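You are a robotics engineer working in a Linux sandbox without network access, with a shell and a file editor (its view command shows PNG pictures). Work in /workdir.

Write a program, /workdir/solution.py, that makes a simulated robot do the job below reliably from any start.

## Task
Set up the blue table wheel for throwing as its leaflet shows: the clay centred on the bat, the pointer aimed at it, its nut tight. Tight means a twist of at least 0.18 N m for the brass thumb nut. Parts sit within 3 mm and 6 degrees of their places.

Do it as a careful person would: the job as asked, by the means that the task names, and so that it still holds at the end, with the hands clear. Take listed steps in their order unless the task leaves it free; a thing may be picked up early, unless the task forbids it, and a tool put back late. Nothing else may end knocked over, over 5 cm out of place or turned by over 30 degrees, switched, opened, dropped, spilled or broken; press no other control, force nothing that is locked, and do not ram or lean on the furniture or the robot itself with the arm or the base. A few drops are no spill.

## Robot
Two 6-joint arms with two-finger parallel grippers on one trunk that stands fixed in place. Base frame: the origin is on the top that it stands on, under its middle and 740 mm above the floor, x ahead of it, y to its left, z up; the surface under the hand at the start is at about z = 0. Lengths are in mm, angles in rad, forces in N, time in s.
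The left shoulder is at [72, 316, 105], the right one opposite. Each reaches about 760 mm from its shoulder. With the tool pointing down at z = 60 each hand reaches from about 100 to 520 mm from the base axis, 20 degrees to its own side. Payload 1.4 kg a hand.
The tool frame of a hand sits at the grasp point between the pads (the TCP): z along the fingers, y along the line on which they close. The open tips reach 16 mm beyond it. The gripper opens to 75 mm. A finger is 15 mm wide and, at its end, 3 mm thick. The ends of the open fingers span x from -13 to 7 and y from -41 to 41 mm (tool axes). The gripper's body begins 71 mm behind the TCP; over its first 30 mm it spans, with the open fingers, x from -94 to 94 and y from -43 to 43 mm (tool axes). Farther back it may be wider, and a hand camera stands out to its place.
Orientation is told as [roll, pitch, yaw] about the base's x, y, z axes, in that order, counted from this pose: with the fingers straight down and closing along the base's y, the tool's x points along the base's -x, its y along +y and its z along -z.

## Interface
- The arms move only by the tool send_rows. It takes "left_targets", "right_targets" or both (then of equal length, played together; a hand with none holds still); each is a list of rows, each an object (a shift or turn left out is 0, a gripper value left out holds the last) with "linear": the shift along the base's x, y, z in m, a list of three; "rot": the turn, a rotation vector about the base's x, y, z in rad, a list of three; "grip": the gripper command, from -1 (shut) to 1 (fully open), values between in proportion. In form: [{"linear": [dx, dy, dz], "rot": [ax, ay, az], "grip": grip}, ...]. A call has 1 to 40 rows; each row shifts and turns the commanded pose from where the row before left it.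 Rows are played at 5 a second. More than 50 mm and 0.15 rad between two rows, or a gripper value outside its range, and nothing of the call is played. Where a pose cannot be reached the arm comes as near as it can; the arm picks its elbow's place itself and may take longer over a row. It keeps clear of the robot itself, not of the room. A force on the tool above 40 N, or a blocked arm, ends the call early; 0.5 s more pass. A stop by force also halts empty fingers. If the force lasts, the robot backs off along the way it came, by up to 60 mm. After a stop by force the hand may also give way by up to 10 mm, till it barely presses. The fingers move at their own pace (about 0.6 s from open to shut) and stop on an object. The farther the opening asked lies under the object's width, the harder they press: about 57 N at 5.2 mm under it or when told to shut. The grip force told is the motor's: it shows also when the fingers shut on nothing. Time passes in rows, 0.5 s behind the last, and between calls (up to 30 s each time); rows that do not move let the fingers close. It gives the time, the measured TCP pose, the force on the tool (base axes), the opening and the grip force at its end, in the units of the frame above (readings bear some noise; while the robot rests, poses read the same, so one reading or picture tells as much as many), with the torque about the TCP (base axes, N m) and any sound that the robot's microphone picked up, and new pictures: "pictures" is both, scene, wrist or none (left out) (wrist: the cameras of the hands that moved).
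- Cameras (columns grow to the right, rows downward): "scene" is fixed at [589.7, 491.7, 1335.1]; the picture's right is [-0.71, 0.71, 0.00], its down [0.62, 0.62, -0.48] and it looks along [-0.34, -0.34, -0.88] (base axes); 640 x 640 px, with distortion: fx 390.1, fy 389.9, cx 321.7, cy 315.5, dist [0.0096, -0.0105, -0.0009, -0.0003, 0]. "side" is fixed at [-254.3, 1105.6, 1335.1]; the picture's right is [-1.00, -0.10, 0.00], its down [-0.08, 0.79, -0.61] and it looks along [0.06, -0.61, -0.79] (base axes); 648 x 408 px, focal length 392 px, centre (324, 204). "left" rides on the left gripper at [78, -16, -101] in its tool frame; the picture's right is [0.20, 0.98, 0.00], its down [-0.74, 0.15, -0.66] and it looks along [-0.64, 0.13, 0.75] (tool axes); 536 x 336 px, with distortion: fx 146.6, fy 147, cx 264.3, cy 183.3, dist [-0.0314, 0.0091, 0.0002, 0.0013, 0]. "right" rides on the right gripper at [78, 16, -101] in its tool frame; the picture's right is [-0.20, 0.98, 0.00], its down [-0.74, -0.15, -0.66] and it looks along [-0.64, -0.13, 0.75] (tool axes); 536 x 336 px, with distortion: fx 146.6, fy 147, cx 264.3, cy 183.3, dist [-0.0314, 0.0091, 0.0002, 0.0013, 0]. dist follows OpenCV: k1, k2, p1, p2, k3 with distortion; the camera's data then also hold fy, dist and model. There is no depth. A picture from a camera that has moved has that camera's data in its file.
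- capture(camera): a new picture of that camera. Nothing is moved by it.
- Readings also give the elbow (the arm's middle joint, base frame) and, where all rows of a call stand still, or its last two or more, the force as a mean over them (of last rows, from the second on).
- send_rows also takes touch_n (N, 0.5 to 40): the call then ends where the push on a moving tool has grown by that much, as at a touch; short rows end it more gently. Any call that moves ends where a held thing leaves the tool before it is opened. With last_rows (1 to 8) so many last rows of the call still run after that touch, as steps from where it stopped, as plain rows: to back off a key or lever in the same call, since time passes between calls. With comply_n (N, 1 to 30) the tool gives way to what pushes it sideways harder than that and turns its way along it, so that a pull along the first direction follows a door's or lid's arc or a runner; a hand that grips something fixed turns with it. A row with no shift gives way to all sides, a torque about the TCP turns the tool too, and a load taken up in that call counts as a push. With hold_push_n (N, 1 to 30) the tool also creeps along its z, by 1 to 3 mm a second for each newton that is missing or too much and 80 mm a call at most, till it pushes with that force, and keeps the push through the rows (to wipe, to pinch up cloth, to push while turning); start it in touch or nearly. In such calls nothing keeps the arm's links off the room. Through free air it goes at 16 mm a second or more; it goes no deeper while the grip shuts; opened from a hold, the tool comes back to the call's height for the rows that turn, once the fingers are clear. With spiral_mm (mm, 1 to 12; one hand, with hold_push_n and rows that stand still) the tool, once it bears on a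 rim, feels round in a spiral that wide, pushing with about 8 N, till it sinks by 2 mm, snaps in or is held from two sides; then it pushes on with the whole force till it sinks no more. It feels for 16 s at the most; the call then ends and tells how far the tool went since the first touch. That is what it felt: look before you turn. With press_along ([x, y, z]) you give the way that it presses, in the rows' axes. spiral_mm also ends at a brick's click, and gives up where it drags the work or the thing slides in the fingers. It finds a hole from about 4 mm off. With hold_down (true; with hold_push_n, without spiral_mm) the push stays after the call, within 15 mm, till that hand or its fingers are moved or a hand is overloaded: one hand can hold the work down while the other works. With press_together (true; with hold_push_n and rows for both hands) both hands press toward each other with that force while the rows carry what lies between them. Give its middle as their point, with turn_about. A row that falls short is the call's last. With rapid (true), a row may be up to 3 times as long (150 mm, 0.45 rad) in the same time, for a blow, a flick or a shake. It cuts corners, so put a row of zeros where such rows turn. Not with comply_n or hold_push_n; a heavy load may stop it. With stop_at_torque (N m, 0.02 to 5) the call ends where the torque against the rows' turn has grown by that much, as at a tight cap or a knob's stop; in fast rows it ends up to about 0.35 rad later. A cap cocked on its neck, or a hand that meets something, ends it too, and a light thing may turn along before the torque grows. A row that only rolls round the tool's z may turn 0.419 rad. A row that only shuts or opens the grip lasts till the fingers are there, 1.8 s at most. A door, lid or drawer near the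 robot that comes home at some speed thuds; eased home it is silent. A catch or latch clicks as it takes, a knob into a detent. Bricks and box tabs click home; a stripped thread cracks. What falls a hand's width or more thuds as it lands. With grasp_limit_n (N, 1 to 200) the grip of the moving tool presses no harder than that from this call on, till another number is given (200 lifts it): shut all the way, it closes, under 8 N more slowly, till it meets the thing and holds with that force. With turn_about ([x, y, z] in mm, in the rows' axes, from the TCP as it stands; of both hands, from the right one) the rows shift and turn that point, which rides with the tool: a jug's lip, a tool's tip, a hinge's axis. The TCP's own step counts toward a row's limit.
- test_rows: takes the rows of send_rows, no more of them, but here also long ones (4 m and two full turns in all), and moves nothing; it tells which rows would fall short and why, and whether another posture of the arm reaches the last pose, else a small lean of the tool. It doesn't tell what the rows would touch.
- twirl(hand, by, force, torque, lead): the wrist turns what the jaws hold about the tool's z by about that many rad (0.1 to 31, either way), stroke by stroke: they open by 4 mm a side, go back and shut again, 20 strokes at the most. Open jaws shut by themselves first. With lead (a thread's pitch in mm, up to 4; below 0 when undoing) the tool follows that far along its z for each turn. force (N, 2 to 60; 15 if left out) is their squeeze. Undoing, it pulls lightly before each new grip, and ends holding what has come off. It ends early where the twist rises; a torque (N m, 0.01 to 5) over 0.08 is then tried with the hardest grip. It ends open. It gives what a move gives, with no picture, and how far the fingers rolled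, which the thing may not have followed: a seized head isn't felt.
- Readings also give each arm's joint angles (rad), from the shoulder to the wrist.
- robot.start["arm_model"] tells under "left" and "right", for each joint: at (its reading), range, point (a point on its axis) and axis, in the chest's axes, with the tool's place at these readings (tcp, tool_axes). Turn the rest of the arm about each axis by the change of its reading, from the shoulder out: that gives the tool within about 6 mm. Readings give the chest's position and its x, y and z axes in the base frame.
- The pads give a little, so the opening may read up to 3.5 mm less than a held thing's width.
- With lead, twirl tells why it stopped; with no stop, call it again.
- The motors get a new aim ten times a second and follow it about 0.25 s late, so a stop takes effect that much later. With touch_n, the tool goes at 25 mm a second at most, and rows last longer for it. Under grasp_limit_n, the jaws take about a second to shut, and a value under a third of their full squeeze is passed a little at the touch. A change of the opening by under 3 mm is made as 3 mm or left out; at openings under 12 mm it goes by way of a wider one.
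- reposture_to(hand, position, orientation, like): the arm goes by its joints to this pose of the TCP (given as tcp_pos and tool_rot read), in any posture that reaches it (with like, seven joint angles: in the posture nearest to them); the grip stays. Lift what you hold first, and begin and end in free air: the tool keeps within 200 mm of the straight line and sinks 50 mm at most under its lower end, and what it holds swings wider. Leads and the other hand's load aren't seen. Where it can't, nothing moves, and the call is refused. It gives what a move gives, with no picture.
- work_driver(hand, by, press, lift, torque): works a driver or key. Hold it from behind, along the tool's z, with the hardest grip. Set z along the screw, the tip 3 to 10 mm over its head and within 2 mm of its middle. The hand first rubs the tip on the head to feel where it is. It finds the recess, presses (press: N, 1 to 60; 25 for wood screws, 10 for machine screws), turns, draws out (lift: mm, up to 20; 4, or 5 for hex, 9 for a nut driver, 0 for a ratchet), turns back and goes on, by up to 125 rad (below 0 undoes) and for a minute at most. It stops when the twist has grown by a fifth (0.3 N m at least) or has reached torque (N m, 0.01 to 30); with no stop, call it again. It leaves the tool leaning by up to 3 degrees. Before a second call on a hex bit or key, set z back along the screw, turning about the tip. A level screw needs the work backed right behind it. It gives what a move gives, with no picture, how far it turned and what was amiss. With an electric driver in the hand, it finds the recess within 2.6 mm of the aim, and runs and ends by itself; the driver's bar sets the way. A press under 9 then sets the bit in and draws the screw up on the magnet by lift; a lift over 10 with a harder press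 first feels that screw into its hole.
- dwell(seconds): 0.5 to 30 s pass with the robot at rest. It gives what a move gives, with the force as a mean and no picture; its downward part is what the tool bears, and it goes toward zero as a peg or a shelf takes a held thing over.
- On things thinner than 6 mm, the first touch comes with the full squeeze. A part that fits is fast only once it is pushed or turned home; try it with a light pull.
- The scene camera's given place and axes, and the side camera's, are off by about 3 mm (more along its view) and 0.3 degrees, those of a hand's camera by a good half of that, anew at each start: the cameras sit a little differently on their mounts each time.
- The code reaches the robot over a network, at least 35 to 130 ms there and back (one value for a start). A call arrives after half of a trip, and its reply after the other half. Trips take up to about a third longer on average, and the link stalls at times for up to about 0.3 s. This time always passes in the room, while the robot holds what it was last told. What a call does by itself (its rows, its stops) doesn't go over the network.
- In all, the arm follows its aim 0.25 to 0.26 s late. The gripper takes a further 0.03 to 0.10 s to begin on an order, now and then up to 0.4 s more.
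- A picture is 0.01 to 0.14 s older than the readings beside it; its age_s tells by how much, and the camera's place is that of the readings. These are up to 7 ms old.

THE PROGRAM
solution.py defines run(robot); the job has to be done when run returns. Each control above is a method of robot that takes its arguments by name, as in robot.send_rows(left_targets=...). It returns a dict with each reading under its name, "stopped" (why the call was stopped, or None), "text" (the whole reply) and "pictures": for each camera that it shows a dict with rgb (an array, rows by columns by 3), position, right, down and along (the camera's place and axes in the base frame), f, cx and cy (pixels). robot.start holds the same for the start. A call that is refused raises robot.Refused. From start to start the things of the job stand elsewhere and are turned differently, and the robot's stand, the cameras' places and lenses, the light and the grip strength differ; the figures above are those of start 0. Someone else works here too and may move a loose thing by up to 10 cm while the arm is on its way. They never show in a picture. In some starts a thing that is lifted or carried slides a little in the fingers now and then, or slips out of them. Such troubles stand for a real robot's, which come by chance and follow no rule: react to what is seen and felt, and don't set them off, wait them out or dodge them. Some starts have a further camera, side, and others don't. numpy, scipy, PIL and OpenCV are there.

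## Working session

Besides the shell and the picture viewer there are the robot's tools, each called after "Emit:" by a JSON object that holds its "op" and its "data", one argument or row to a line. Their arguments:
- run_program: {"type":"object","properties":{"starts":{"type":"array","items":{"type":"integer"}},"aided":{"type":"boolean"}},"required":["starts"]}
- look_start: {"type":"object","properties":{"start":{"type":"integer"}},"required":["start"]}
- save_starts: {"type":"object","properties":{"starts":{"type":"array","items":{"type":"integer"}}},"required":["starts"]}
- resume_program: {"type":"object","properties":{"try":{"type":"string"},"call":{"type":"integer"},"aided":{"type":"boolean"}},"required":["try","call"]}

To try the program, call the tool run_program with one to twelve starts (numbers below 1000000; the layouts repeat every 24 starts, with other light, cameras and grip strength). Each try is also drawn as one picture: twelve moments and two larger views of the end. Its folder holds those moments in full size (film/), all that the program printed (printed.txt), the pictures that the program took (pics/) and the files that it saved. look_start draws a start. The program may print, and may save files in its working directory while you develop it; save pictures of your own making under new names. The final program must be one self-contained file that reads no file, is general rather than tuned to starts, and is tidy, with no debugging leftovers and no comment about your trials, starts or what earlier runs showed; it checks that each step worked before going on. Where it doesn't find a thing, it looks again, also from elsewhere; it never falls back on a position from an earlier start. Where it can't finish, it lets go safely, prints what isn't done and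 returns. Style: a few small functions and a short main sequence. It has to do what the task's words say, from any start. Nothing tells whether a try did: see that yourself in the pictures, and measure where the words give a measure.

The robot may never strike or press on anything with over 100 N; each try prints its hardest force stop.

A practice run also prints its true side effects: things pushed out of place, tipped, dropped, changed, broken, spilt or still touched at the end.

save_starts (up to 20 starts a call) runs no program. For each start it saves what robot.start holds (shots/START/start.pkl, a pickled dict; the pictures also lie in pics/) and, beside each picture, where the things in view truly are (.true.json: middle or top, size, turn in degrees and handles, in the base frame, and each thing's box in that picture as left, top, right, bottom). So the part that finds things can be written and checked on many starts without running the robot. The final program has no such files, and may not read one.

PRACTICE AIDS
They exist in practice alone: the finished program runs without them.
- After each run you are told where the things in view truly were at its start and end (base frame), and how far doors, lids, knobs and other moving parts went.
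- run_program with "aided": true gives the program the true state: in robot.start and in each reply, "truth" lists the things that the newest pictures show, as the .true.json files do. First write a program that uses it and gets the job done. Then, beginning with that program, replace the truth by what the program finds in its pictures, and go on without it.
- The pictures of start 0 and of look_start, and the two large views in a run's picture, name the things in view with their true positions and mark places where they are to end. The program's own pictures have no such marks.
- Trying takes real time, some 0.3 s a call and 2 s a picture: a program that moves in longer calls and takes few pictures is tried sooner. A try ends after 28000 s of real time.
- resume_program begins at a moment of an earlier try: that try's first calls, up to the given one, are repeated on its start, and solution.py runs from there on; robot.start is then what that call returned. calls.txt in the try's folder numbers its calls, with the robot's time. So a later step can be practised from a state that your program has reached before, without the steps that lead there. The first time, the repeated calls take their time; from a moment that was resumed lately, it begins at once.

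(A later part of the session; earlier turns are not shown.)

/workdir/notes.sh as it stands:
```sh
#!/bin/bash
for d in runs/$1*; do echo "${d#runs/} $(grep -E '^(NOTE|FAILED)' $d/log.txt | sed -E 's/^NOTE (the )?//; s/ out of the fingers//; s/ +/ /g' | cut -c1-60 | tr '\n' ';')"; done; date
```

Emit:
{"op": "run_program", "data": {
  "starts": [2402,2412,2413,2414,2415,2416,2417,2418,2419,2420,2421,2422]
}}

```text
start 2402: the program ran to its end; ended at 1185 s after 664 calls; force stops 0; side effects: none; picture: runs/075_start2402/film.png
truly, at the start (base frame, mm): splash pan half middle [326.0, 354.0, 20.0], turned -1.0 degrees; splash pan half middle [376.0, 508.0, 20.0], turned 0.0 degrees; aluminium head middle [251.0, -102.0, 10.0], turned -82.0 degrees; small red bat middle [496.0, -98.0, 33.0], turned -89.0 degrees; stiff clay ball middle [274.0, -276.0, 22.0], turned -61.0 degrees; bat pin middle [363.0, -255.0, 29.0], turned -83.0 degrees; bat pin middle [408.0, -249.0, 29.0], turned -83.0 degrees; gauge post middle [458.0, -243.0, 72.0], turned -83.0 degrees; gauge pointer middle [493.0, 351.0, 8.0], turned -90.0 degrees; brass thumb nut middle [552.0, -217.0, 7.0], turned -70.0 degrees; pin rack middle [413.0, -249.0, 15.0], turned -83.0 degrees; blue bar die middle [416.0, -370.0, 5.0], turned -90.0 degrees; red strap die middle [338.0, -370.0, 5.0], turned -90.0 degrees; white piston middle [495.0, -370.0, 19.0], turned -90.0 degrees; banded barrel middle [360.0, -460.0, 37.0], turned -90.0 degrees; table wheel middle [380.0, 130.0, 56.0], turned -90.0 degrees
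truly, at the end (base frame, mm): splash pan half middle [319.0, 129.0, 86.0], turned 90.0 degrees; splash pan half middle [440.0, 131.0, 86.0], turned -90.0 degrees; aluminium head middle [380.0, 130.0, 104.0], turned -90.0 degrees; small red bat middle [379.0, 130.0, 119.0], turned -90.0 degrees; stiff clay ball middle [380.0, 131.0, 145.0], turned -62.0 degrees; bat pin middle [380.0, 73.0, 113.0], turned -75.0 degrees; gauge post middle [482.0, 29.0, 134.0], turned -47.0 degrees; gauge pointer middle [450.0, 60.0, 183.0], turned -45.0 degrees; brass thumb nut middle [481.0, 29.0, 198.0], turned -133.0 degrees; banded barrel middle [360.0, -460.0, 37.0], turned -90.0 degrees; red strap die middle [338.0, -370.0, 5.0], turned -90.0 degrees; die ring middle [265.0, -460.0, 7.0], turned -90.0 degrees; yellow coil die middle [260.0, -370.0, 5.0], turned -90.0 degrees; blue bar die middle [416.0, -370.0, 5.0], turned -90.0 degrees; clay slug middle [475.0, -455.0, 24.0], turned -90.0 degrees; white piston middle [495.0, -370.0, 19.0], turned -90.0 degrees

start 2412: the program ran to its end; ended at 1303 s after 706 calls; force stops 0; side effects: none; picture: runs/075_start2412/film.png
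truly, at the start (base frame, mm): splash pan half middle [388.0, 450.0, 20.0], turned 0.0 degrees; splash pan half middle [380.0, 599.0, 20.0], turned 0.0 degrees; aluminium head middle [274.0, -15.0, 10.0], turned -87.0 degrees; small red bat middle [492.0, 1.0, 33.0], turned -86.0 degrees; stiff clay ball middle [219.0, -159.0, 22.0], turned -86.0 degrees; bat pin middle [340.0, -153.0, 29.0], turned -106.0 degrees; bat pin middle [383.0, -165.0, 29.0], turned -106.0 degrees; gauge post middle [431.0, -179.0, 72.0], turned -106.0 degrees; gauge pointer middle [550.0, 421.0, 8.0], turned -84.0 degrees; brass thumb nut middle [660.0, -112.0, 7.0], turned -90.0 degrees; table wheel middle [380.0, 230.0, 56.0], turned -90.0 degrees; banded barrel middle [360.0, -360.0, 37.0], turned -90.0 degrees; blue bar die middle [416.0, -270.0, 5.0], turned -90.0 degrees; red strap die middle [338.0, -270.0, 5.0], turned -90.0 degrees; clay slug middle [475.0, -355.0, 24.0], turned -90.0 degrees; white piston middle [495.0, -270.0, 19.0], turned -90.0 degrees
truly, at the end (base frame, mm): splash pan half middle [319.0, 229.0, 86.0], turned 90.0 degrees; splash pan half middle [441.0, 231.0, 86.0], turned -90.0 degrees; aluminium head middle [380.0, 230.0, 104.0], turned -90.0 degrees; small red bat middle [380.0, 230.0, 119.0], turned -91.0 degrees; stiff clay ball middle [380.0, 229.0, 145.0], turned 4.0 degrees; bat pin middle [379.0, 172.0, 113.0], turned -90.0 degrees; gauge post middle [482.0, 128.0, 134.0], turned -44.0 degrees; gauge pointer middle [450.0, 159.0, 183.0], turned -45.0 degrees; brass thumb nut middle [482.0, 128.0, 198.0], turned -158.0 degrees; banded barrel middle [360.0, -360.0, 37.0], turned -90.0 degrees; die ring middle [265.0, -360.0, 7.0], turned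 -90.0 degrees; clay slug middle [475.0, -355.0, 24.0], turned -90.0 degrees; red strap die middle [338.0, -270.0, 5.0], turned -90.0 degrees; table wheel middle [380.0, 230.0, 56.0], turned -90.0 degrees; yellow coil die middle [260.0, -270.0, 5.0], turned -90.0 degrees; blue bar die middle [416.0, -270.0, 5.0], turned -90.0 degrees

start 2413: the program ran to its end; ended at 1386 s after 817 calls; force stops 0; side effects: none; picture: runs/075_start2413/film.png
truly, at the start (base frame, mm): splash pan half middle [384.0, 354.0, 20.0], turned 4.0 degrees; splash pan half middle [380.0, 499.0, 20.0], turned 0.0 degrees; aluminium head middle [263.0, -112.0, 10.0], turned -90.0 degrees; small red bat middle [498.0, -102.0, 33.0], turned -90.0 degrees; stiff clay ball middle [250.0, -258.0, 22.0], turned -80.0 degrees; bat pin middle [347.0, -280.0, 29.0], turned -66.0 degrees; bat pin middle [388.0, -262.0, 29.0], turned -66.0 degrees; gauge post middle [433.0, -241.0, 72.0], turned -66.0 degrees; gauge pointer middle [556.0, 266.0, 8.0], turned -99.0 degrees; brass thumb nut middle [636.0, -198.0, 7.0], turned -65.0 degrees; pin rack middle [392.0, -260.0, 15.0], turned -66.0 degrees; blue bar die middle [416.0, -370.0, 5.0], turned -90.0 degrees; red strap die middle [338.0, -370.0, 5.0], turned -90.0 degrees; white piston middle [495.0, -370.0, 19.0], turned -90.0 degrees; banded barrel middle [360.0, -460.0, 37.0], turned -90.0 degrees; table wheel middle [380.0, 130.0, 56.0], turned -90.0 degrees
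truly, at the end (base frame, mm): splash pan half middle [319.0, 129.0, 86.0], turned 90.0 degrees; splash pan half middle [440.0, 131.0, 86.0], turned -90.0 degrees; aluminium head middle [380.0, 130.0, 104.0], turned -91.0 degrees; small red bat middle [381.0, 131.0, 119.0], turned -91.0 degrees; stiff clay ball middle [380.0, 130.0, 145.0], turned -89.0 degrees; bat pin middle [380.0, 73.0, 113.0], turned -58.0 degrees; gauge post middle [482.0, 28.0, 134.0], turned -44.0 degrees; gauge pointer middle [450.0, 59.0, 183.0], turned -45.0 degrees; brass thumb nut middle [482.0, 28.0, 198.0], turned -27.0 degrees; banded barrel middle [360.0, -460.0, 37.0], turned -90.0 degrees; red strap die middle [338.0, -370.0, 5.0], turned -90.0 degrees; die ring middle [265.0, -460.0, 7.0], turned -90.0 degrees; yellow coil die middle [260.0, -370.0, 5.0], turned -90.0 degrees; blue bar die middle [416.0, -370.0, 5.0], turned -90.0 degrees; clay slug middle [475.0, -455.0, 24.0], turned -90.0 degrees; pin rack middle [392.0, -259.0, 15.0], turned -66.0 degrees

start 2414: the program ran to its end; ended at 1408 s after 796 calls; force stops 0; side effects: none; picture: runs/075_start2414/film.png
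truly, at the start (base frame, mm): splash pan half middle [364.0, 445.0, 20.0], turned 2.0 degrees; splash pan half middle [385.0, 599.0, 20.0], turned 4.0 degrees; aluminium head middle [271.0, -5.0, 10.0], turned -98.0 degrees; small red bat middle [498.0, -2.0, 33.0], turned -90.0 degrees; stiff clay ball middle [209.0, -157.0, 22.0], turned -73.0 degrees; bat pin middle [356.0, -168.0, 29.0], turned -89.0 degrees; bat pin middle [401.0, -168.0, 29.0], turned -89.0 degrees; gauge post middle [451.0, -167.0, 72.0], turned -89.0 degrees; gauge pointer middle [568.0, 514.0, 8.0], turned -115.0 degrees; brass thumb nut middle [629.0, -79.0, 7.0], turned -58.0 degrees; banded barrel middle [360.0, -360.0, 37.0], turned -90.0 degrees; blue bar die middle [416.0, -270.0, 5.0], turned -90.0 degrees; red strap die middle [338.0, -270.0, 5.0], turned -90.0 degrees; clay slug middle [475.0, -355.0, 24.0], turned -90.0 degrees; white piston middle [495.0, -270.0, 19.0], turned -90.0 degrees; pin rack middle [406.0, -168.0, 15.0], turned -89.0 degrees
truly, at the end (base frame, mm): splash pan half middle [319.0, 230.0, 86.0], turned 89.0 degrees; splash pan half middle [441.0, 230.0, 86.0], turned -90.0 degrees; aluminium head middle [380.0, 230.0, 104.0], turned -90.0 degrees; small red bat middle [381.0, 229.0, 119.0], turned -90.0 degrees; stiff clay ball middle [381.0, 229.0, 145.0], turned 36.0 degrees; bat pin middle [381.0, 171.0, 113.0], turned -92.0 degrees; gauge post middle [481.0, 128.0, 134.0], turned -45.0 degrees; gauge pointer middle [450.0, 160.0, 183.0], turned -45.0 degrees; brass thumb nut middle [481.0, 129.0, 198.0], turned -120.0 degrees; banded barrel middle [360.0, -360.0, 37.0], turned -90.0 degrees; die ring middle [265.0, -360.0, 7.0], turned -90.0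 degrees; clay slug middle [475.0, -355.0, 24.0], turned -90.0 degrees; red strap die middle [338.0, -270.0, 5.0], turned -90.0 degrees; table wheel middle [380.0, 230.0, 56.0], turned -90.0 degrees; yellow coil die middle [260.0, -270.0, 5.0], turned -90.0 degrees; blue bar die middle [416.0, -270.0, 5.0], turned -90.0 degrees

start 2415: the program ran to its end; ended at 1223 s after 625 calls; force stops 0; side effects: none; picture: runs/075_start2415/film.png
truly, at the start (base frame, mm): splash pan half middle [311.0, 638.0, 20.0], turned 2.0 degrees; splash pan half middle [338.0, 794.0, 20.0], turned -3.0 degrees; aluminium head middle [298.0, 190.0, 10.0], turned -92.0 degrees; small red bat middle [482.0, 199.0, 33.0], turned -99.0 degrees; stiff clay ball middle [269.0, 36.0, 22.0], turned -124.0 degrees; bat pin middle [361.0, 66.0, 29.0], turned -95.0 degrees; bat pin middle [406.0, 62.0, 29.0], turned -95.0 degrees; gauge post middle [456.0, 58.0, 72.0], turned -95.0 degrees; gauge pointer middle [546.0, 676.0, 8.0], turned -94.0 degrees; brass thumb nut middle [425.0, -6.0, 7.0], turned -86.0 degrees; table wheel middle [380.0, 430.0, 56.0], turned -90.0 degrees; banded barrel middle [360.0, -160.0, 37.0], turned -90.0 degrees; bat rest middle [482.0, 199.0, 14.0], turned -99.0 degrees; clay slug middle [475.0, -155.0, 24.0], turned -90.0 degrees; green yoke middle [430.0, -475.0, 6.0], turned 0.0 degrees; die ring middle [265.0, -160.0, 7.0], turned -90.0 degrees
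truly, at the end (base frame, mm): splash pan half middle [319.0, 429.0, 86.0], turned 90.0 degrees; splash pan half middle [441.0, 430.0, 86.0], turned -90.0 degrees; aluminium head middle [380.0, 430.0, 104.0], turned 91.0 degrees; small red bat middle [381.0, 431.0, 119.0], turned -89.0 degrees; stiff clay ball middle [380.0, 431.0, 145.0], turned -102.0 degrees; bat pin middle [380.0, 373.0, 113.0], turned -90.0 degrees; gauge post middle [482.0, 329.0, 134.0], turned -45.0 degrees; gauge pointer middle [450.0, 360.0, 183.0], turned -45.0 degrees; brass thumb nut middle [481.0, 329.0, 198.0], turned -117.0 degrees; table wheel middle [380.0, 430.0, 56.0], turned -90.0 degrees; green yoke middle [430.0, -475.0, 6.0], turned 0.0 degrees; screw block middle [430.0, -555.0, 18.0], turned -90.0 degrees; catch board middle [300.0, -585.0, 15.0], turned -90.0 degrees; banded barrel middle [360.0, -160.0, 37.0], turned -90.0 degrees; bat rest middle [482.0, 199.0, 14.0], turned -99.0 degrees; die ring middle [265.0, -160.0, 7.0], turned -90.0 degrees

start 2416: the program ran to its end; ended at 1245 s after 702 calls; force stops 0; side effects: none; picture: runs/075_start2416/film.png
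truly, at the start (base frame, mm): splash pan half middle [293.0, 341.0, 20.0], turned 4.0 degrees; splash pan half middle [379.0, 493.0, 20.0], turned 0.0 degrees; aluminium head middle [317.0, -95.0, 10.0], turned -88.0 degrees; small red bat middle [494.0, -111.0, 33.0], turned -94.0 degrees; stiff clay ball middle [196.0, -193.0, 22.0], turned -92.0 degrees; bat pin middle [355.0, -286.0, 29.0], turned -88.0 degrees; bat pin middle [400.0, -284.0, 29.0], turned -88.0 degrees; gauge post middle [450.0, -283.0, 72.0], turned -88.0 degrees; gauge pointer middle [555.0, 246.0, 8.0], turned -93.0 degrees; brass thumb nut middle [635.0, -212.0, 7.0], turned -91.0 degrees; pin rack middle [405.0, -284.0, 15.0], turned -88.0 degrees; blue bar die middle [416.0, -370.0, 5.0], turned -90.0 degrees; red strap die middle [338.0, -370.0, 5.0], turned -90.0 degrees; white piston middle [495.0, -370.0, 19.0], turned -90.0 degrees; banded barrel middle [360.0, -460.0, 37.0], turned -90.0 degrees; table wheel middle [380.0, 130.0, 56.0], turned -90.0 degrees
truly, at the end (base frame, mm): splash pan half middle [319.0, 129.0, 86.0], turned 90.0 degrees; splash pan half middle [440.0, 131.0, 86.0], turned -90.0 degrees; aluminium head middle [380.0, 130.0, 104.0], turned -90.0 degrees; small red bat middle [379.0, 131.0, 119.0], turned -90.0 degrees; stiff clay ball middle [380.0, 130.0, 145.0], turned -27.0 degrees; bat pin middle [379.0, 73.0, 113.0], turned -76.0 degrees; gauge post middle [481.0, 28.0, 134.0], turned -45.0 degrees; gauge pointer middle [450.0, 59.0, 183.0], turned -45.0 degrees; brass thumb nut middle [481.0, 28.0, 198.0], turned -80.0 degrees; banded barrel middle [360.0, -460.0, 37.0], turned -90.0 degrees; red strap die middle [338.0, -370.0, 5.0], turned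 -90.0 degrees; die ring middle [265.0, -460.0, 7.0], turned -90.0 degrees; yellow coil die middle [260.0, -370.0, 5.0], turned -90.0 degrees; blue bar die middle [416.0, -370.0, 5.0], turned -90.0 degrees; clay slug middle [475.0, -455.0, 24.0], turned -90.0 degrees; pin rack middle [405.0, -285.0, 15.0], turned -89.0 degrees

start 2417: the program ran to its end; ended at 1400 s after 777 calls; force stops 0; side effects: none; picture: runs/075_start2417/film.png
truly, at the start (base frame, mm): splash pan half middle [374.0, 356.0, 20.0], turned 2.0 degrees; splash pan half middle [380.0, 499.0, 20.0], turned 0.0 degrees; aluminium head middle [314.0, -98.0, 10.0], turned -98.0 degrees; small red bat middle [498.0, -102.0, 33.0], turned -90.0 degrees; stiff clay ball middle [296.0, -267.0, 22.0], turned -81.0 degrees; bat pin middle [375.0, -252.0, 29.0], turned -93.0 degrees; bat pin middle [420.0, -255.0, 29.0], turned -93.0 degrees; gauge post middle [469.0, -258.0, 72.0], turned -93.0 degrees; gauge pointer middle [561.0, 326.0, 8.0], turned -97.0 degrees; brass thumb nut middle [535.0, -214.0, 7.0], turned -120.0 degrees; pin rack middle [424.0, -255.0, 15.0], turned -93.0 degrees; blue bar die middle [416.0, -370.0, 5.0], turned -90.0 degrees; red strap die middle [338.0, -370.0, 5.0], turned -90.0 degrees; white piston middle [495.0, -370.0, 19.0], turned -90.0 degrees; table wheel middle [380.0, 130.0, 56.0], turned -90.0 degrees; banded barrel middle [360.0, -460.0, 37.0], turned -90.0 degrees
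truly, at the end (base frame, mm): splash pan half middle [319.0, 129.0, 86.0], turned 90.0 degrees; splash pan half middle [441.0, 130.0, 86.0], turned -89.0 degrees; aluminium head middle [380.0, 130.0, 104.0], turned -91.0 degrees; small red bat middle [380.0, 131.0, 119.0], turned -90.0 degrees; stiff clay ball middle [379.0, 131.0, 145.0], turned -83.0 degrees; bat pin middle [380.0, 73.0, 113.0], turned -76.0 degrees; gauge post middle [482.0, 28.0, 134.0], turned -43.0 degrees; gauge pointer middle [450.0, 59.0, 183.0], turned -45.0 degrees; brass thumb nut middle [482.0, 28.0, 198.0], turned -102.0 degrees; banded barrel middle [360.0, -460.0, 37.0], turned -90.0 degrees; red strap die middle [338.0, -370.0, 5.0], turned -90.0 degrees; die ring middle [265.0, -460.0, 7.0], turned -90.0 degrees; yellow coil die middle [260.0, -370.0, 5.0], turned -90.0 degrees; blue bar die middle [416.0, -370.0, 5.0], turned -90.0 degrees; clay slug middle [475.0, -455.0, 24.0], turned -90.0 degrees; white piston middle [495.0, -370.0, 19.0], turned -90.0 degrees

start 2418: the program ran to its end; ended at 2127 s after 932 calls; force stops 0; side effects: none; picture: runs/075_start2418/film.png
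truly, at the start (base frame, mm): splash pan half middle [321.0, 343.0, 20.0], turned -2.0 degrees; splash pan half middle [357.0, 495.0, 20.0], turned -3.0 degrees; aluminium head middle [313.0, -101.0, 10.0], turned -98.0 degrees; small red bat middle [498.0, -102.0, 33.0], turned -90.0 degrees; stiff clay ball middle [152.0, -203.0, 22.0], turned -108.0 degrees; bat pin middle [363.0, -268.0, 29.0], turned -96.0 degrees; bat pin middle [407.0, -272.0, 29.0], turned -96.0 degrees; gauge post middle [457.0, -277.0, 72.0], turned -96.0 degrees; gauge pointer middle [552.0, 283.0, 8.0], turned -103.0 degrees; brass thumb nut middle [650.0, -221.0, 7.0], turned -111.0 degrees; pin rack middle [412.0, -273.0, 15.0], turned -96.0 degrees; blue bar die middle [416.0, -370.0, 5.0], turned -90.0 degrees; red strap die middle [338.0, -370.0, 5.0], turned -90.0 degrees; white piston middle [495.0, -370.0, 19.0], turned -90.0 degrees; table wheel middle [380.0, 130.0, 56.0], turned -90.0 degrees; banded barrel middle [360.0, -460.0, 37.0], turned -90.0 degrees
truly, at the end (base frame, mm): splash pan half middle [318.0, 130.0, 86.0], turned 90.0 degrees; splash pan half middle [440.0, 131.0, 86.0], turned -90.0 degrees; aluminium head middle [380.0, 130.0, 104.0], turned -92.0 degrees; small red bat middle [380.0, 129.0, 119.0], turned -92.0 degrees; stiff clay ball middle [381.0, 129.0, 145.0], turned -140.0 degrees; gauge post middle [563.0, 126.0, 12.0], turned -159.0 degrees; gauge pointer middle [579.0, 190.0, 34.0], turned -154.0 degrees; brass thumb nut middle [537.0, 187.0, 15.0], turned -161.0 degrees; banded barrel middle [360.0, -460.0, 37.0], turned -90.0 degrees; red strap die middle [338.0, -370.0, 5.0], turned -90.0 degrees; die ring middle [265.0, -460.0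, 7.0], turned -90.0 degrees; yellow coil die middle [260.0, -370.0, 5.0], turned -90.0 degrees; blue bar die middle [416.0, -370.0, 5.0], turned -90.0 degrees; clay slug middle [475.0, -455.0, 24.0], turned -90.0 degrees; pin rack middle [412.0, -274.0, 15.0], turned -95.0 degrees; white piston middle [495.0, -370.0, 19.0], turned -90.0 degrees
Stopped: the nut is lost. Not done: screwing the nut down, setting the pointer straight, tightening the nut, checking the clay, aiming the pointer.

start 2419: the program ran to its end; ended at 1222 s after 659 calls; force stops 0; side effects: none; picture: runs/075_start2419/film.png
truly, at the start (base frame, mm): splash pan half middle [390.0, 349.0, 20.0], turned 1.0 degrees; splash pan half middle [385.0, 495.0, 20.0], turned 0.0 degrees; aluminium head middle [303.0, -110.0, 10.0], turned -80.0 degrees; small red bat middle [498.0, -102.0, 33.0], turned -90.0 degrees; stiff clay ball middle [174.0, -243.0, 22.0], turned -99.0 degrees; bat pin middle [368.0, -266.0, 29.0], turned -107.0 degrees; bat pin middle [411.0, -279.0, 29.0], turned -107.0 degrees; gauge post middle [459.0, -293.0, 72.0], turned -107.0 degrees; gauge pointer middle [546.0, 410.0, 8.0], turned -86.0 degrees; brass thumb nut middle [635.0, -146.0, 7.0], turned -80.0 degrees; pin rack middle [416.0, -280.0, 15.0], turned -107.0 degrees; blue bar die middle [416.0, -370.0, 5.0], turned -90.0 degrees; red strap die middle [338.0, -370.0, 5.0], turned -90.0 degrees; white piston middle [495.0, -370.0, 19.0], turned -90.0 degrees; table wheel middle [380.0, 130.0, 56.0], turned -90.0 degrees; banded barrel middle [360.0, -460.0, 37.0], turned -90.0 degrees
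truly, at the end (base frame, mm): splash pan half middle [319.0, 129.0, 86.0], turned 90.0 degrees; splash pan half middle [441.0, 130.0, 86.0], turned -90.0 degrees; aluminium head middle [380.0, 130.0, 104.0], turned -91.0 degrees; small red bat middle [379.0, 130.0, 119.0], turned -91.0 degrees; stiff clay ball middle [380.0, 131.0, 145.0], turned -102.0 degrees; bat pin middle [379.0, 73.0, 113.0], turned -77.0 degrees; gauge post middle [482.0, 28.0, 134.0], turned -49.0 degrees; gauge pointer middle [450.0, 60.0, 183.0], turned -46.0 degrees; brass thumb nut middle [482.0, 29.0, 198.0], turned -121.0 degrees; banded barrel middle [360.0, -460.0, 37.0], turned -90.0 degrees; red strap die middle [338.0, -370.0, 5.0], turned -90.0 degrees; die ring middle [265.0, -460.0, 7.0], turned -90.0 degrees; yellow coil die middle [260.0, -370.0, 5.0], turned -90.0 degrees; blue bar die middle [416.0, -370.0, 5.0], turned -90.0 degrees; clay slug middle [475.0, -455.0, 24.0], turned -90.0 degrees; pin rack middle [416.0, -281.0, 15.0], turned -107.0 degrees

start 2420: the program ran to its end; ended at 4344 s after 1695 calls; force stops 2, the hardest at 49 N; side effects: none; picture: runs/075_start2420/film.png
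truly, at the start (base frame, mm): splash pan half middle [344.0, 340.0, 20.0], turned -1.0 degrees; splash pan half middle [341.0, 493.0, 20.0], turned -2.0 degrees; aluminium head middle [307.0, -99.0, 10.0], turned -78.0 degrees; small red bat middle [498.0, -102.0, 33.0], turned -90.0 degrees; stiff clay ball middle [248.0, -247.0, 22.0], turned -76.0 degrees; bat pin middle [360.0, -263.0, 29.0], turned -88.0 degrees; bat pin middle [405.0, -262.0, 29.0], turned -88.0 degrees; gauge post middle [455.0, -260.0, 72.0], turned -88.0 degrees; gauge pointer middle [551.0, 281.0, 8.0], turned -99.0 degrees; brass thumb nut middle [517.0, -264.0, 7.0], turned -66.0 degrees; pin rack middle [410.0, -262.0, 15.0], turned -88.0 degrees; blue bar die middle [416.0, -370.0, 5.0], turned -90.0 degrees; red strap die middle [338.0, -370.0, 5.0], turned -90.0 degrees; white piston middle [495.0, -370.0, 19.0], turned -90.0 degrees; table wheel middle [380.0, 130.0, 56.0], turned -90.0 degrees; banded barrel middle [360.0, -460.0, 37.0], turned -90.0 degrees
truly, at the end (base frame, mm): splash pan half middle [319.0, 129.0, 86.0], turned 90.0 degrees; splash pan half middle [442.0, 130.0, 86.0], turned -90.0 degrees; aluminium head middle [380.0, 130.0, 104.0], turned -90.0 degrees; small red bat middle [305.0, 336.0, 5.0], turned 47.0 degrees; stiff clay ball middle [460.0, 305.0, 24.0], turned -110.0 degrees; gauge post middle [455.0, -259.0, 72.0], turned -89.0 degrees; gauge pointer middle [551.0, 281.0, 8.0], turned -99.0 degrees; brass thumb nut middle [517.0, -264.0, 7.0], turned -66.0 degrees; banded barrel middle [360.0, -460.0, 37.0], turned -90.0 degrees; red strap die middle [338.0, -370.0, 5.0], turned -90.0 degrees; die ring middle [265.0, -460.0, 7.0], turned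 -90.0 degrees; yellow coil die middle [260.0, -370.0, 5.0], turned -90.0 degrees; blue bar die middle [416.0, -370.0, 5.0], turned -90.0 degrees; clay slug middle [475.0, -455.0, 24.0], turned -90.0 degrees; pin rack middle [410.0, -260.0, 15.0], turned -89.0 degrees; white piston middle [495.0, -370.0, 19.0], turned -90.0 degrees
Stopped: the ball does not stay in its place. Not done: clay, centring the clay, post, pointer, nut, screwing the nut down, setting the pointer straight, tightening the nut, checking the clay, aiming the pointer.

start 2421: the program ran to its end; ended at 1283 s after 697 calls; force stops 0; side effects: none; picture: runs/075_start2421/film.png
truly, at the start (base frame, mm): splash pan half middle [334.0, 350.0, 20.0], turned 6.0 degrees; splash pan half middle [380.0, 499.0, 20.0], turned 0.0 degrees; aluminium head middle [299.0, -113.0, 10.0], turned -87.0 degrees; small red bat middle [498.0, -102.0, 33.0], turned -90.0 degrees; stiff clay ball middle [246.0, -285.0, 22.0], turned -117.0 degrees; bat pin middle [359.0, -266.0, 29.0], turned -90.0 degrees; bat pin middle [404.0, -266.0, 29.0], turned -90.0 degrees; gauge post middle [454.0, -266.0, 72.0], turned -90.0 degrees; gauge pointer middle [531.0, 359.0, 8.0], turned -73.0 degrees; brass thumb nut middle [553.0, -280.0, 7.0], turned -60.0 degrees; pin rack middle [409.0, -266.0, 15.0], turned -90.0 degrees; blue bar die middle [416.0, -370.0, 5.0], turned -90.0 degrees; red strap die middle [338.0, -370.0, 5.0], turned -90.0 degrees; white piston middle [495.0, -370.0, 19.0], turned -90.0 degrees; banded barrel middle [360.0, -460.0, 37.0], turned -90.0 degrees; table wheel middle [380.0, 130.0, 56.0], turned -90.0 degrees
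truly, at the end (base frame, mm): splash pan half middle [319.0, 130.0, 86.0], turned 90.0 degrees; splash pan half middle [441.0, 131.0, 86.0], turned -90.0 degrees; aluminium head middle [380.0, 130.0, 104.0], turned -90.0 degrees; small red bat middle [381.0, 131.0, 119.0], turned -90.0 degrees; stiff clay ball middle [381.0, 132.0, 145.0], turned -117.0 degrees; bat pin middle [380.0, 73.0, 113.0], turned -75.0 degrees; gauge post middle [481.0, 29.0, 134.0], turned -46.0 degrees; gauge pointer middle [449.0, 60.0, 183.0], turned -45.0 degrees; brass thumb nut middle [481.0, 30.0, 198.0], turned -27.0 degrees; banded barrel middle [360.0, -460.0, 37.0], turned -90.0 degrees; red strap die middle [338.0, -370.0, 5.0], turned -90.0 degrees; die ring middle [265.0, -460.0, 7.0], turned -90.0 degrees; yellow coil die middle [260.0, -370.0, 5.0], turned -90.0 degrees; blue bar die middle [416.0, -370.0, 5.0], turned -90.0 degrees; clay slug middle [475.0, -455.0, 24.0], turned -90.0 degrees; pin rack middle [409.0, -266.0, 15.0], turned -90.0 degrees

start 2422: the program ran to its end; ended at 1272 s after 687 calls; force stops 0; side effects: none; picture: runs/075_start2422/film.png
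truly, at the start (base frame, mm): splash pan half middle [369.0, 340.0, 20.0], turned 3.0 degrees; splash pan half middle [382.0, 503.0, 20.0], turned 0.0 degrees; aluminium head middle [219.0, -108.0, 10.0], turned -78.0 degrees; small red bat middle [492.0, -116.0, 33.0], turned -92.0 degrees; stiff clay ball middle [239.0, -264.0, 22.0], turned -95.0 degrees; bat pin middle [348.0, -247.0, 29.0], turned -100.0 degrees; bat pin middle [392.0, -255.0, 29.0], turned -100.0 degrees; gauge post middle [442.0, -264.0, 72.0], turned -100.0 degrees; gauge pointer middle [535.0, 356.0, 8.0], turned -99.0 degrees; brass thumb nut middle [563.0, -265.0, 7.0], turned -93.0 degrees; pin rack middle [397.0, -256.0, 15.0], turned -100.0 degrees; blue bar die middle [416.0, -370.0, 5.0], turned -90.0 degrees; red strap die middle [338.0, -370.0, 5.0], turned -90.0 degrees; white piston middle [495.0, -370.0, 19.0], turned -90.0 degrees; table wheel middle [380.0, 130.0, 56.0], turned -90.0 degrees; banded barrel middle [360.0, -460.0, 37.0], turned -90.0 degrees
truly, at the end (base frame, mm): splash pan half middle [319.0, 129.0, 86.0], turned 90.0 degrees; splash pan half middle [441.0, 130.0, 86.0], turned -90.0 degrees; aluminium head middle [380.0, 130.0, 104.0], turned -90.0 degrees; small red bat middle [379.0, 131.0, 119.0], turned -90.0 degrees; stiff clay ball middle [379.0, 131.0, 145.0], turned -97.0 degrees; bat pin middle [379.0, 73.0, 113.0], turned -77.0 degrees; gauge post middle [482.0, 28.0, 134.0], turned -47.0 degrees; gauge pointer middle [450.0, 60.0, 183.0], turned -45.0 degrees; brass thumb nut middle [482.0, 28.0, 198.0], turned -29.0 degrees; banded barrel middle [360.0, -460.0, 37.0], turned -90.0 degrees; red strap die middle [338.0, -370.0, 5.0],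 turned -90.0 degrees; die ring middle [265.0, -460.0, 7.0], turned -90.0 degrees; yellow coil die middle [260.0, -370.0, 5.0], turned -90.0 degrees; blue bar die middle [416.0, -370.0, 5.0], turned -90.0 degrees; clay slug middle [475.0, -455.0, 24.0], turned -90.0 degrees; pin rack middle [397.0, -256.0, 15.0], turned -100.0 degrees
```

```bash
cd /workdir; ./notes.sh 075; ls runs/075_start2418 runs/075_start2420; for d in runs/075*; do echo $d $(grep TRUE $d/log.txt | awk '{printf "%.1f/%.1f ", $2,$3}'); done
```

```text
075_start2402 
075_start2412 pin slipped;
075_start2413 off its seat [ 1.13 -0.98 -0.13 -0.54 0.29 -0.4 ] -0.2;
075_start2414 off its seat [-0.38 -0.97 4.28 -0.11 1.93 -0.04] 3.9;off its seat [-1. -1.23 0.04 -0.11 0.05 0.03] 0.0;
075_start2415 
075_start2416 off its seat [ 1.55 0.19 -0.38 -0.3 -0.52 -0.01] -0.4;
075_start2417 off its seat [-1.82 0.68 -0.23 0.81 0.56 0.17] -0.2;
075_start2418 ball slipped;off its seat [12.42 6.36 -5.23 -6.36 7.62 3.23] -5.4;off its seat [-6.36 2.28 -7.56 0.31 -0.64 0.08] -7.7;nut does not go into its place;FAILED the nut is lost;
075_start2419 
075_start2420 pan does not go into its place;pin is not where it was put;off its seat [ 2.27 3.27 5.07 67.54 -58.15 4.06] 1.0;bat has turned too far in the fingers;bat has shifted in the fingers;bat has shifted in the fingers;bat does not go into its place;off its seat [ 0.41 -5.05 5.57 1.45 0.03 0.47] 5.7;ball is not where it was put;ball may have rolled;ball may have rolled;ball is not where it was;off its seat [ 1.03 -4.01 4.44 1.96 -0.66 0.3 ] 4.5;ball is not where it was put;ball is not where it was put;ball is not where it was put;ball may have rolled;ball may have rolled;ball is not where it was put;FAILED the ball does not stay in its place;
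075_start2421 off its seat [-0.58 -2.8 -0.23 0.29 -0.23 0. ] -0.2;
075_start2422 off its seat [-1.76 -1.11 -0.28 -0.15 -0.35 0.1 ] -0.3;
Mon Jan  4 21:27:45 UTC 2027
runs/075_start2418:
calls.txt
film
film.png
log.txt
ov
pics
printed.txt
rec.pkl
solution.py

runs/075_start2420:
calls.txt
film
film.png
log.txt
ov
pics
printed.txt
rec.pkl
solution.py
runs/075_start2402 -0.2/0.4
runs/075_start2412 -0.5/-0.1
runs/075_start2413 -1.6/-0.2 -0.4/0.5
runs/075_start2414 2.3/3.2 -0.4/1.1
runs/075_start2415 0.8/1.1
runs/075_start2416 0.2/0.3
runs/075_start2417 -0.5/0.3
runs/075_start2418 0.2/-0.5
runs/075_start2419 -0.9/-0.1
runs/075_start2420 -0.8/0.8
runs/075_start2421 -0.2/0.2
runs/075_start2422 -0.4/0.0
```

```bash
cd /workdir; cat src/85_nut.py; grep -n "^STEP" runs/075_start2418/log.txt runs/075_start2420/log.txt
```

```text
# -------------------------------------------------------------------- the nut

NUT_OPENING = 40
NUT_SEAT = 125.5  # over the post's foot
NUT_START = pose((NUT_SEAT + 6) * Z)  # where its thread takes
POST_PLAY = 4.7 * DEG
TIGHT = 0.33  # N m as read, which leaves 0.18 N m beyond the joints' friction


def on_nut(nut, heading, tilt):
    return pinch(nut.pose[:3, 3] + 8.5 * Z, heading, tilt, 4.5)


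def stroke_room(cell, nut):
    """The arm and tilt with which the nut can be turned farthest in one grip, and the headings to go through."""
    solids, runs = cell.solids([nut]), []
    for arm, tilt in itertools.product(cell.arms, np.arange(35, 56, 5) * DEG):
        def easy(heading):
            return min(arm.ease(lifted(on_nut(nut, heading, tilt), h), NUT_OPENING, solids) for h in (2, -6)) > 0.6
        runs += [(arm, tilt, list(run)[:21]) for good, run in itertools.groupby(np.arange(120, -121, -5) * DEG, easy) if good]
    runs = [run for run in runs if len(run[2]) > 2]
    if not runs:
        raise Failed('neither hand has room to turn the nut')
    return max(runs, key=lambda run: len(run[2]) - 12 * run[1])


def wring(arm, centre, angle):
    """Turns on in small steps; tells whether the twist came up to a tight one."""
    start = arm.pose
    while offset(start, arm.pose)[5] > angle + 4 * DEG:
        arm.swing(centre, -5 * DEG)
        arm.send([arm.reading] * 2)
        log('   twist', arm.twist)
        if arm.twist > TIGHT:
            return True
    return False


def tighten(cell, nut, post):
    """Screws the nut down stroke by stroke, then wrings it tight."""
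    arm, tilt, headings = stroke_room(cell, nut)
    angle, snug = headings[-1] - headings[0], False
    park(arm.other)
    arm.travel(lifted(on_nut(nut, headings[0], tilt), 25), NUT_OPENING)
    arm.look(nut, post)
    arm.reach(lifted(on_nut(nut, headings[0], tilt), 15))
    for _ in range(int(12 * 2 * np.pi / -angle)):
        nut.loosen([0.1, 0.1, 0.4, 0.003, 0.003, 0], nut.pose)
        post.loosen([0.1, 0.1, 0.1, 0.005, 0.005, 0.02], post.pose)
        arm.look(nut, post)
        log('   NUT', nut.local[2, 3].round(1), snug)
        arm.reach(on_nut(nut, headings[0], tilt), 1.0)
        arm.grip(0, grasp_limit_n=200)
        if arm.opening < 18:
            arm.grip(NUT_OPENING)
            arm.move(lifted(arm.pose, 25))
            raise Lost(nut, 'was missed by the fingers')
        start, centre = arm.pose, nut.pose[:3, 3]
        tight = snug and wring(arm, centre, angle)
        if not snug:
            snug = bool(arm.swing(centre, angle, 1.5, stop_at_torque=0.2)['stopped'])
        elif not tight:
            snug = False
        arm.grip(NUT_OPENING)
        if tight:
            arm.move(lifted(arm.pose, 25))
            if nut.local[2, 3] > NUT_SEAT + 2:
                raise Failed('the nut jams above the pointer')
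            return
        arm.swing(centre, -offset(start, arm.pose)[5])
    raise Failed('the nut does not come tight')


class Gauge:
    """A hand over the fastened pointer. Pointer and post each have play, and the nut drags both round."""

    def __init__(self, cell, pointer, seat):
        self.pointer, self.post, self.wheel, self.seat = pointer, pointer.parent, pointer.parent.parent, seat
        planner = Planner(cell, pointer)
        holds = [hold._replace(opening=42) for hold in planner.holds(UPRIGHT) if hold.grasp.point[0] > 50 and hold.merit > 0.2]
        holds = planner.sift(holds, [self.wheel.pose @ seat], 0)
        if not holds:
            raise Failed('neither hand can reach the pointer')
        self.hold, self.arm = holds[0], holds[0].arm
        self.watcher = second_eye(self.arm, self.post.middle + 12 * Z, [self.tool, lifted(self.tool, 25)])
        if not self.watcher:
            park(self.arm.other)
        self.arm.travel(lifted(self.tool, 25), self.hold.opening)

    @property
    def tool(self):
        return self.wheel.pose @ self.seat @ self.hold.grasp.tool

    def sight(self):
        """How far the post's top is seen to lean toward the clay, and by what angle the pointer misses it."""
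        self.post.put(self.post.T, [0.3, 0.3, 0.5, 0.02, 0.02, 0.06], self.wheel)
        self.pointer.put(self.pointer.T, [0.3, 0.3, 0.1, 0.003, 0.003, 0.06], self.post)
        fit = max(arm.look(self.wheel, self.pointer, self.post)[self.pointer] for arm in (self.watcher, self.arm) if arm)
        miss = offset(np.eye(4), inv(self.wheel.pose @ self.seat) @ self.pointer.pose)
        log('   AIM', round(fit, 2), miss * [1, 1, 1, 57, 57, 57])
        return (miss[0], miss[5]) if fit > THERE else (np.nan, np.nan)

    @contextlib.contextmanager
    def pinched(self, force):
        self.arm.reach(self.tool, pace=6, touch_n=10)
        self.arm.grip(0, grasp_limit_n=force)
        yield
        self.arm.grip(self.hold.opening)
        self.arm.move(lifted(self.arm.pose, 25))

    def square(self):
        """Swings the pointer through the post's play both ways, which sets it straight on the post."""
        self.sight()
        with self.pinched(200):
            for way in (1, -1):
                for _ in range(10):
                    if not self.sight()[1] * way < POST_PLAY - DEG:
                        break
                    self.arm.swing(self.post.pose[:3, 3], 2 * DEG * way)

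    def aim(self):
        """A pinch turns the pointer to the clay, and tilts a leaning post upright about its foot."""
        for attempt in range(7):
            lean, angle = self.sight()
            astray = lean < -2 or lean > 0.5 + attempt / 5
            if abs(angle) < (1.6 + attempt / 5) * DEG and not astray:
                return
            with self.pinched(15):
                if astray:
                    foot = self.pointer.pose @ pose(-120 * Z)
                    self.arm.move(foot @ spin(-(lean + 1.4 * (lean > 0)) / 120, Y) @ inv(foot) @ self.arm.pose, pace=2)
        raise Failed('the pointer does not stay aimed at the clay')


def fasten(cell, nut, post):
    try:
        tighten(cell, nut, post)
    except Lost:
        find_again(cell, nut, [(post, nut.local), (post, NUT_START)])
        if not sits(nut, post, NUT_START, 5):
            install(cell, nut, post, NUT_START)
        tighten(cell, nut, post)


runs/075_start2418/log.txt:56:STEP first pan half
runs/075_start2418/log.txt:114:STEP second pan half
runs/075_start2418/log.txt:153:STEP head
runs/075_start2418/log.txt:184:STEP first pin
runs/075_start2418/log.txt:220:STEP second pin
runs/075_start2418/log.txt:257:STEP bat
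runs/075_start2418/log.txt:292:STEP clay
runs/075_start2418/log.txt:442:STEP centring the clay
runs/075_start2418/log.txt:457:STEP post
runs/075_start2418/log.txt:500:STEP pointer
runs/075_start2418/log.txt:587:STEP nut
runs/075_start2418/log.txt:631:STEP screwing the nut down
runs/075_start2420/log.txt:57:STEP first pan half
runs/075_start2420/log.txt:340:STEP second pan half
runs/075_start2420/log.txt:405:STEP head
runs/075_start2420/log.txt:487:STEP first pin
runs/075_start2420/log.txt:628:STEP second pin
runs/075_start2420/log.txt:666:STEP bat
runs/075_start2420/log.txt:1463:STEP clay
```

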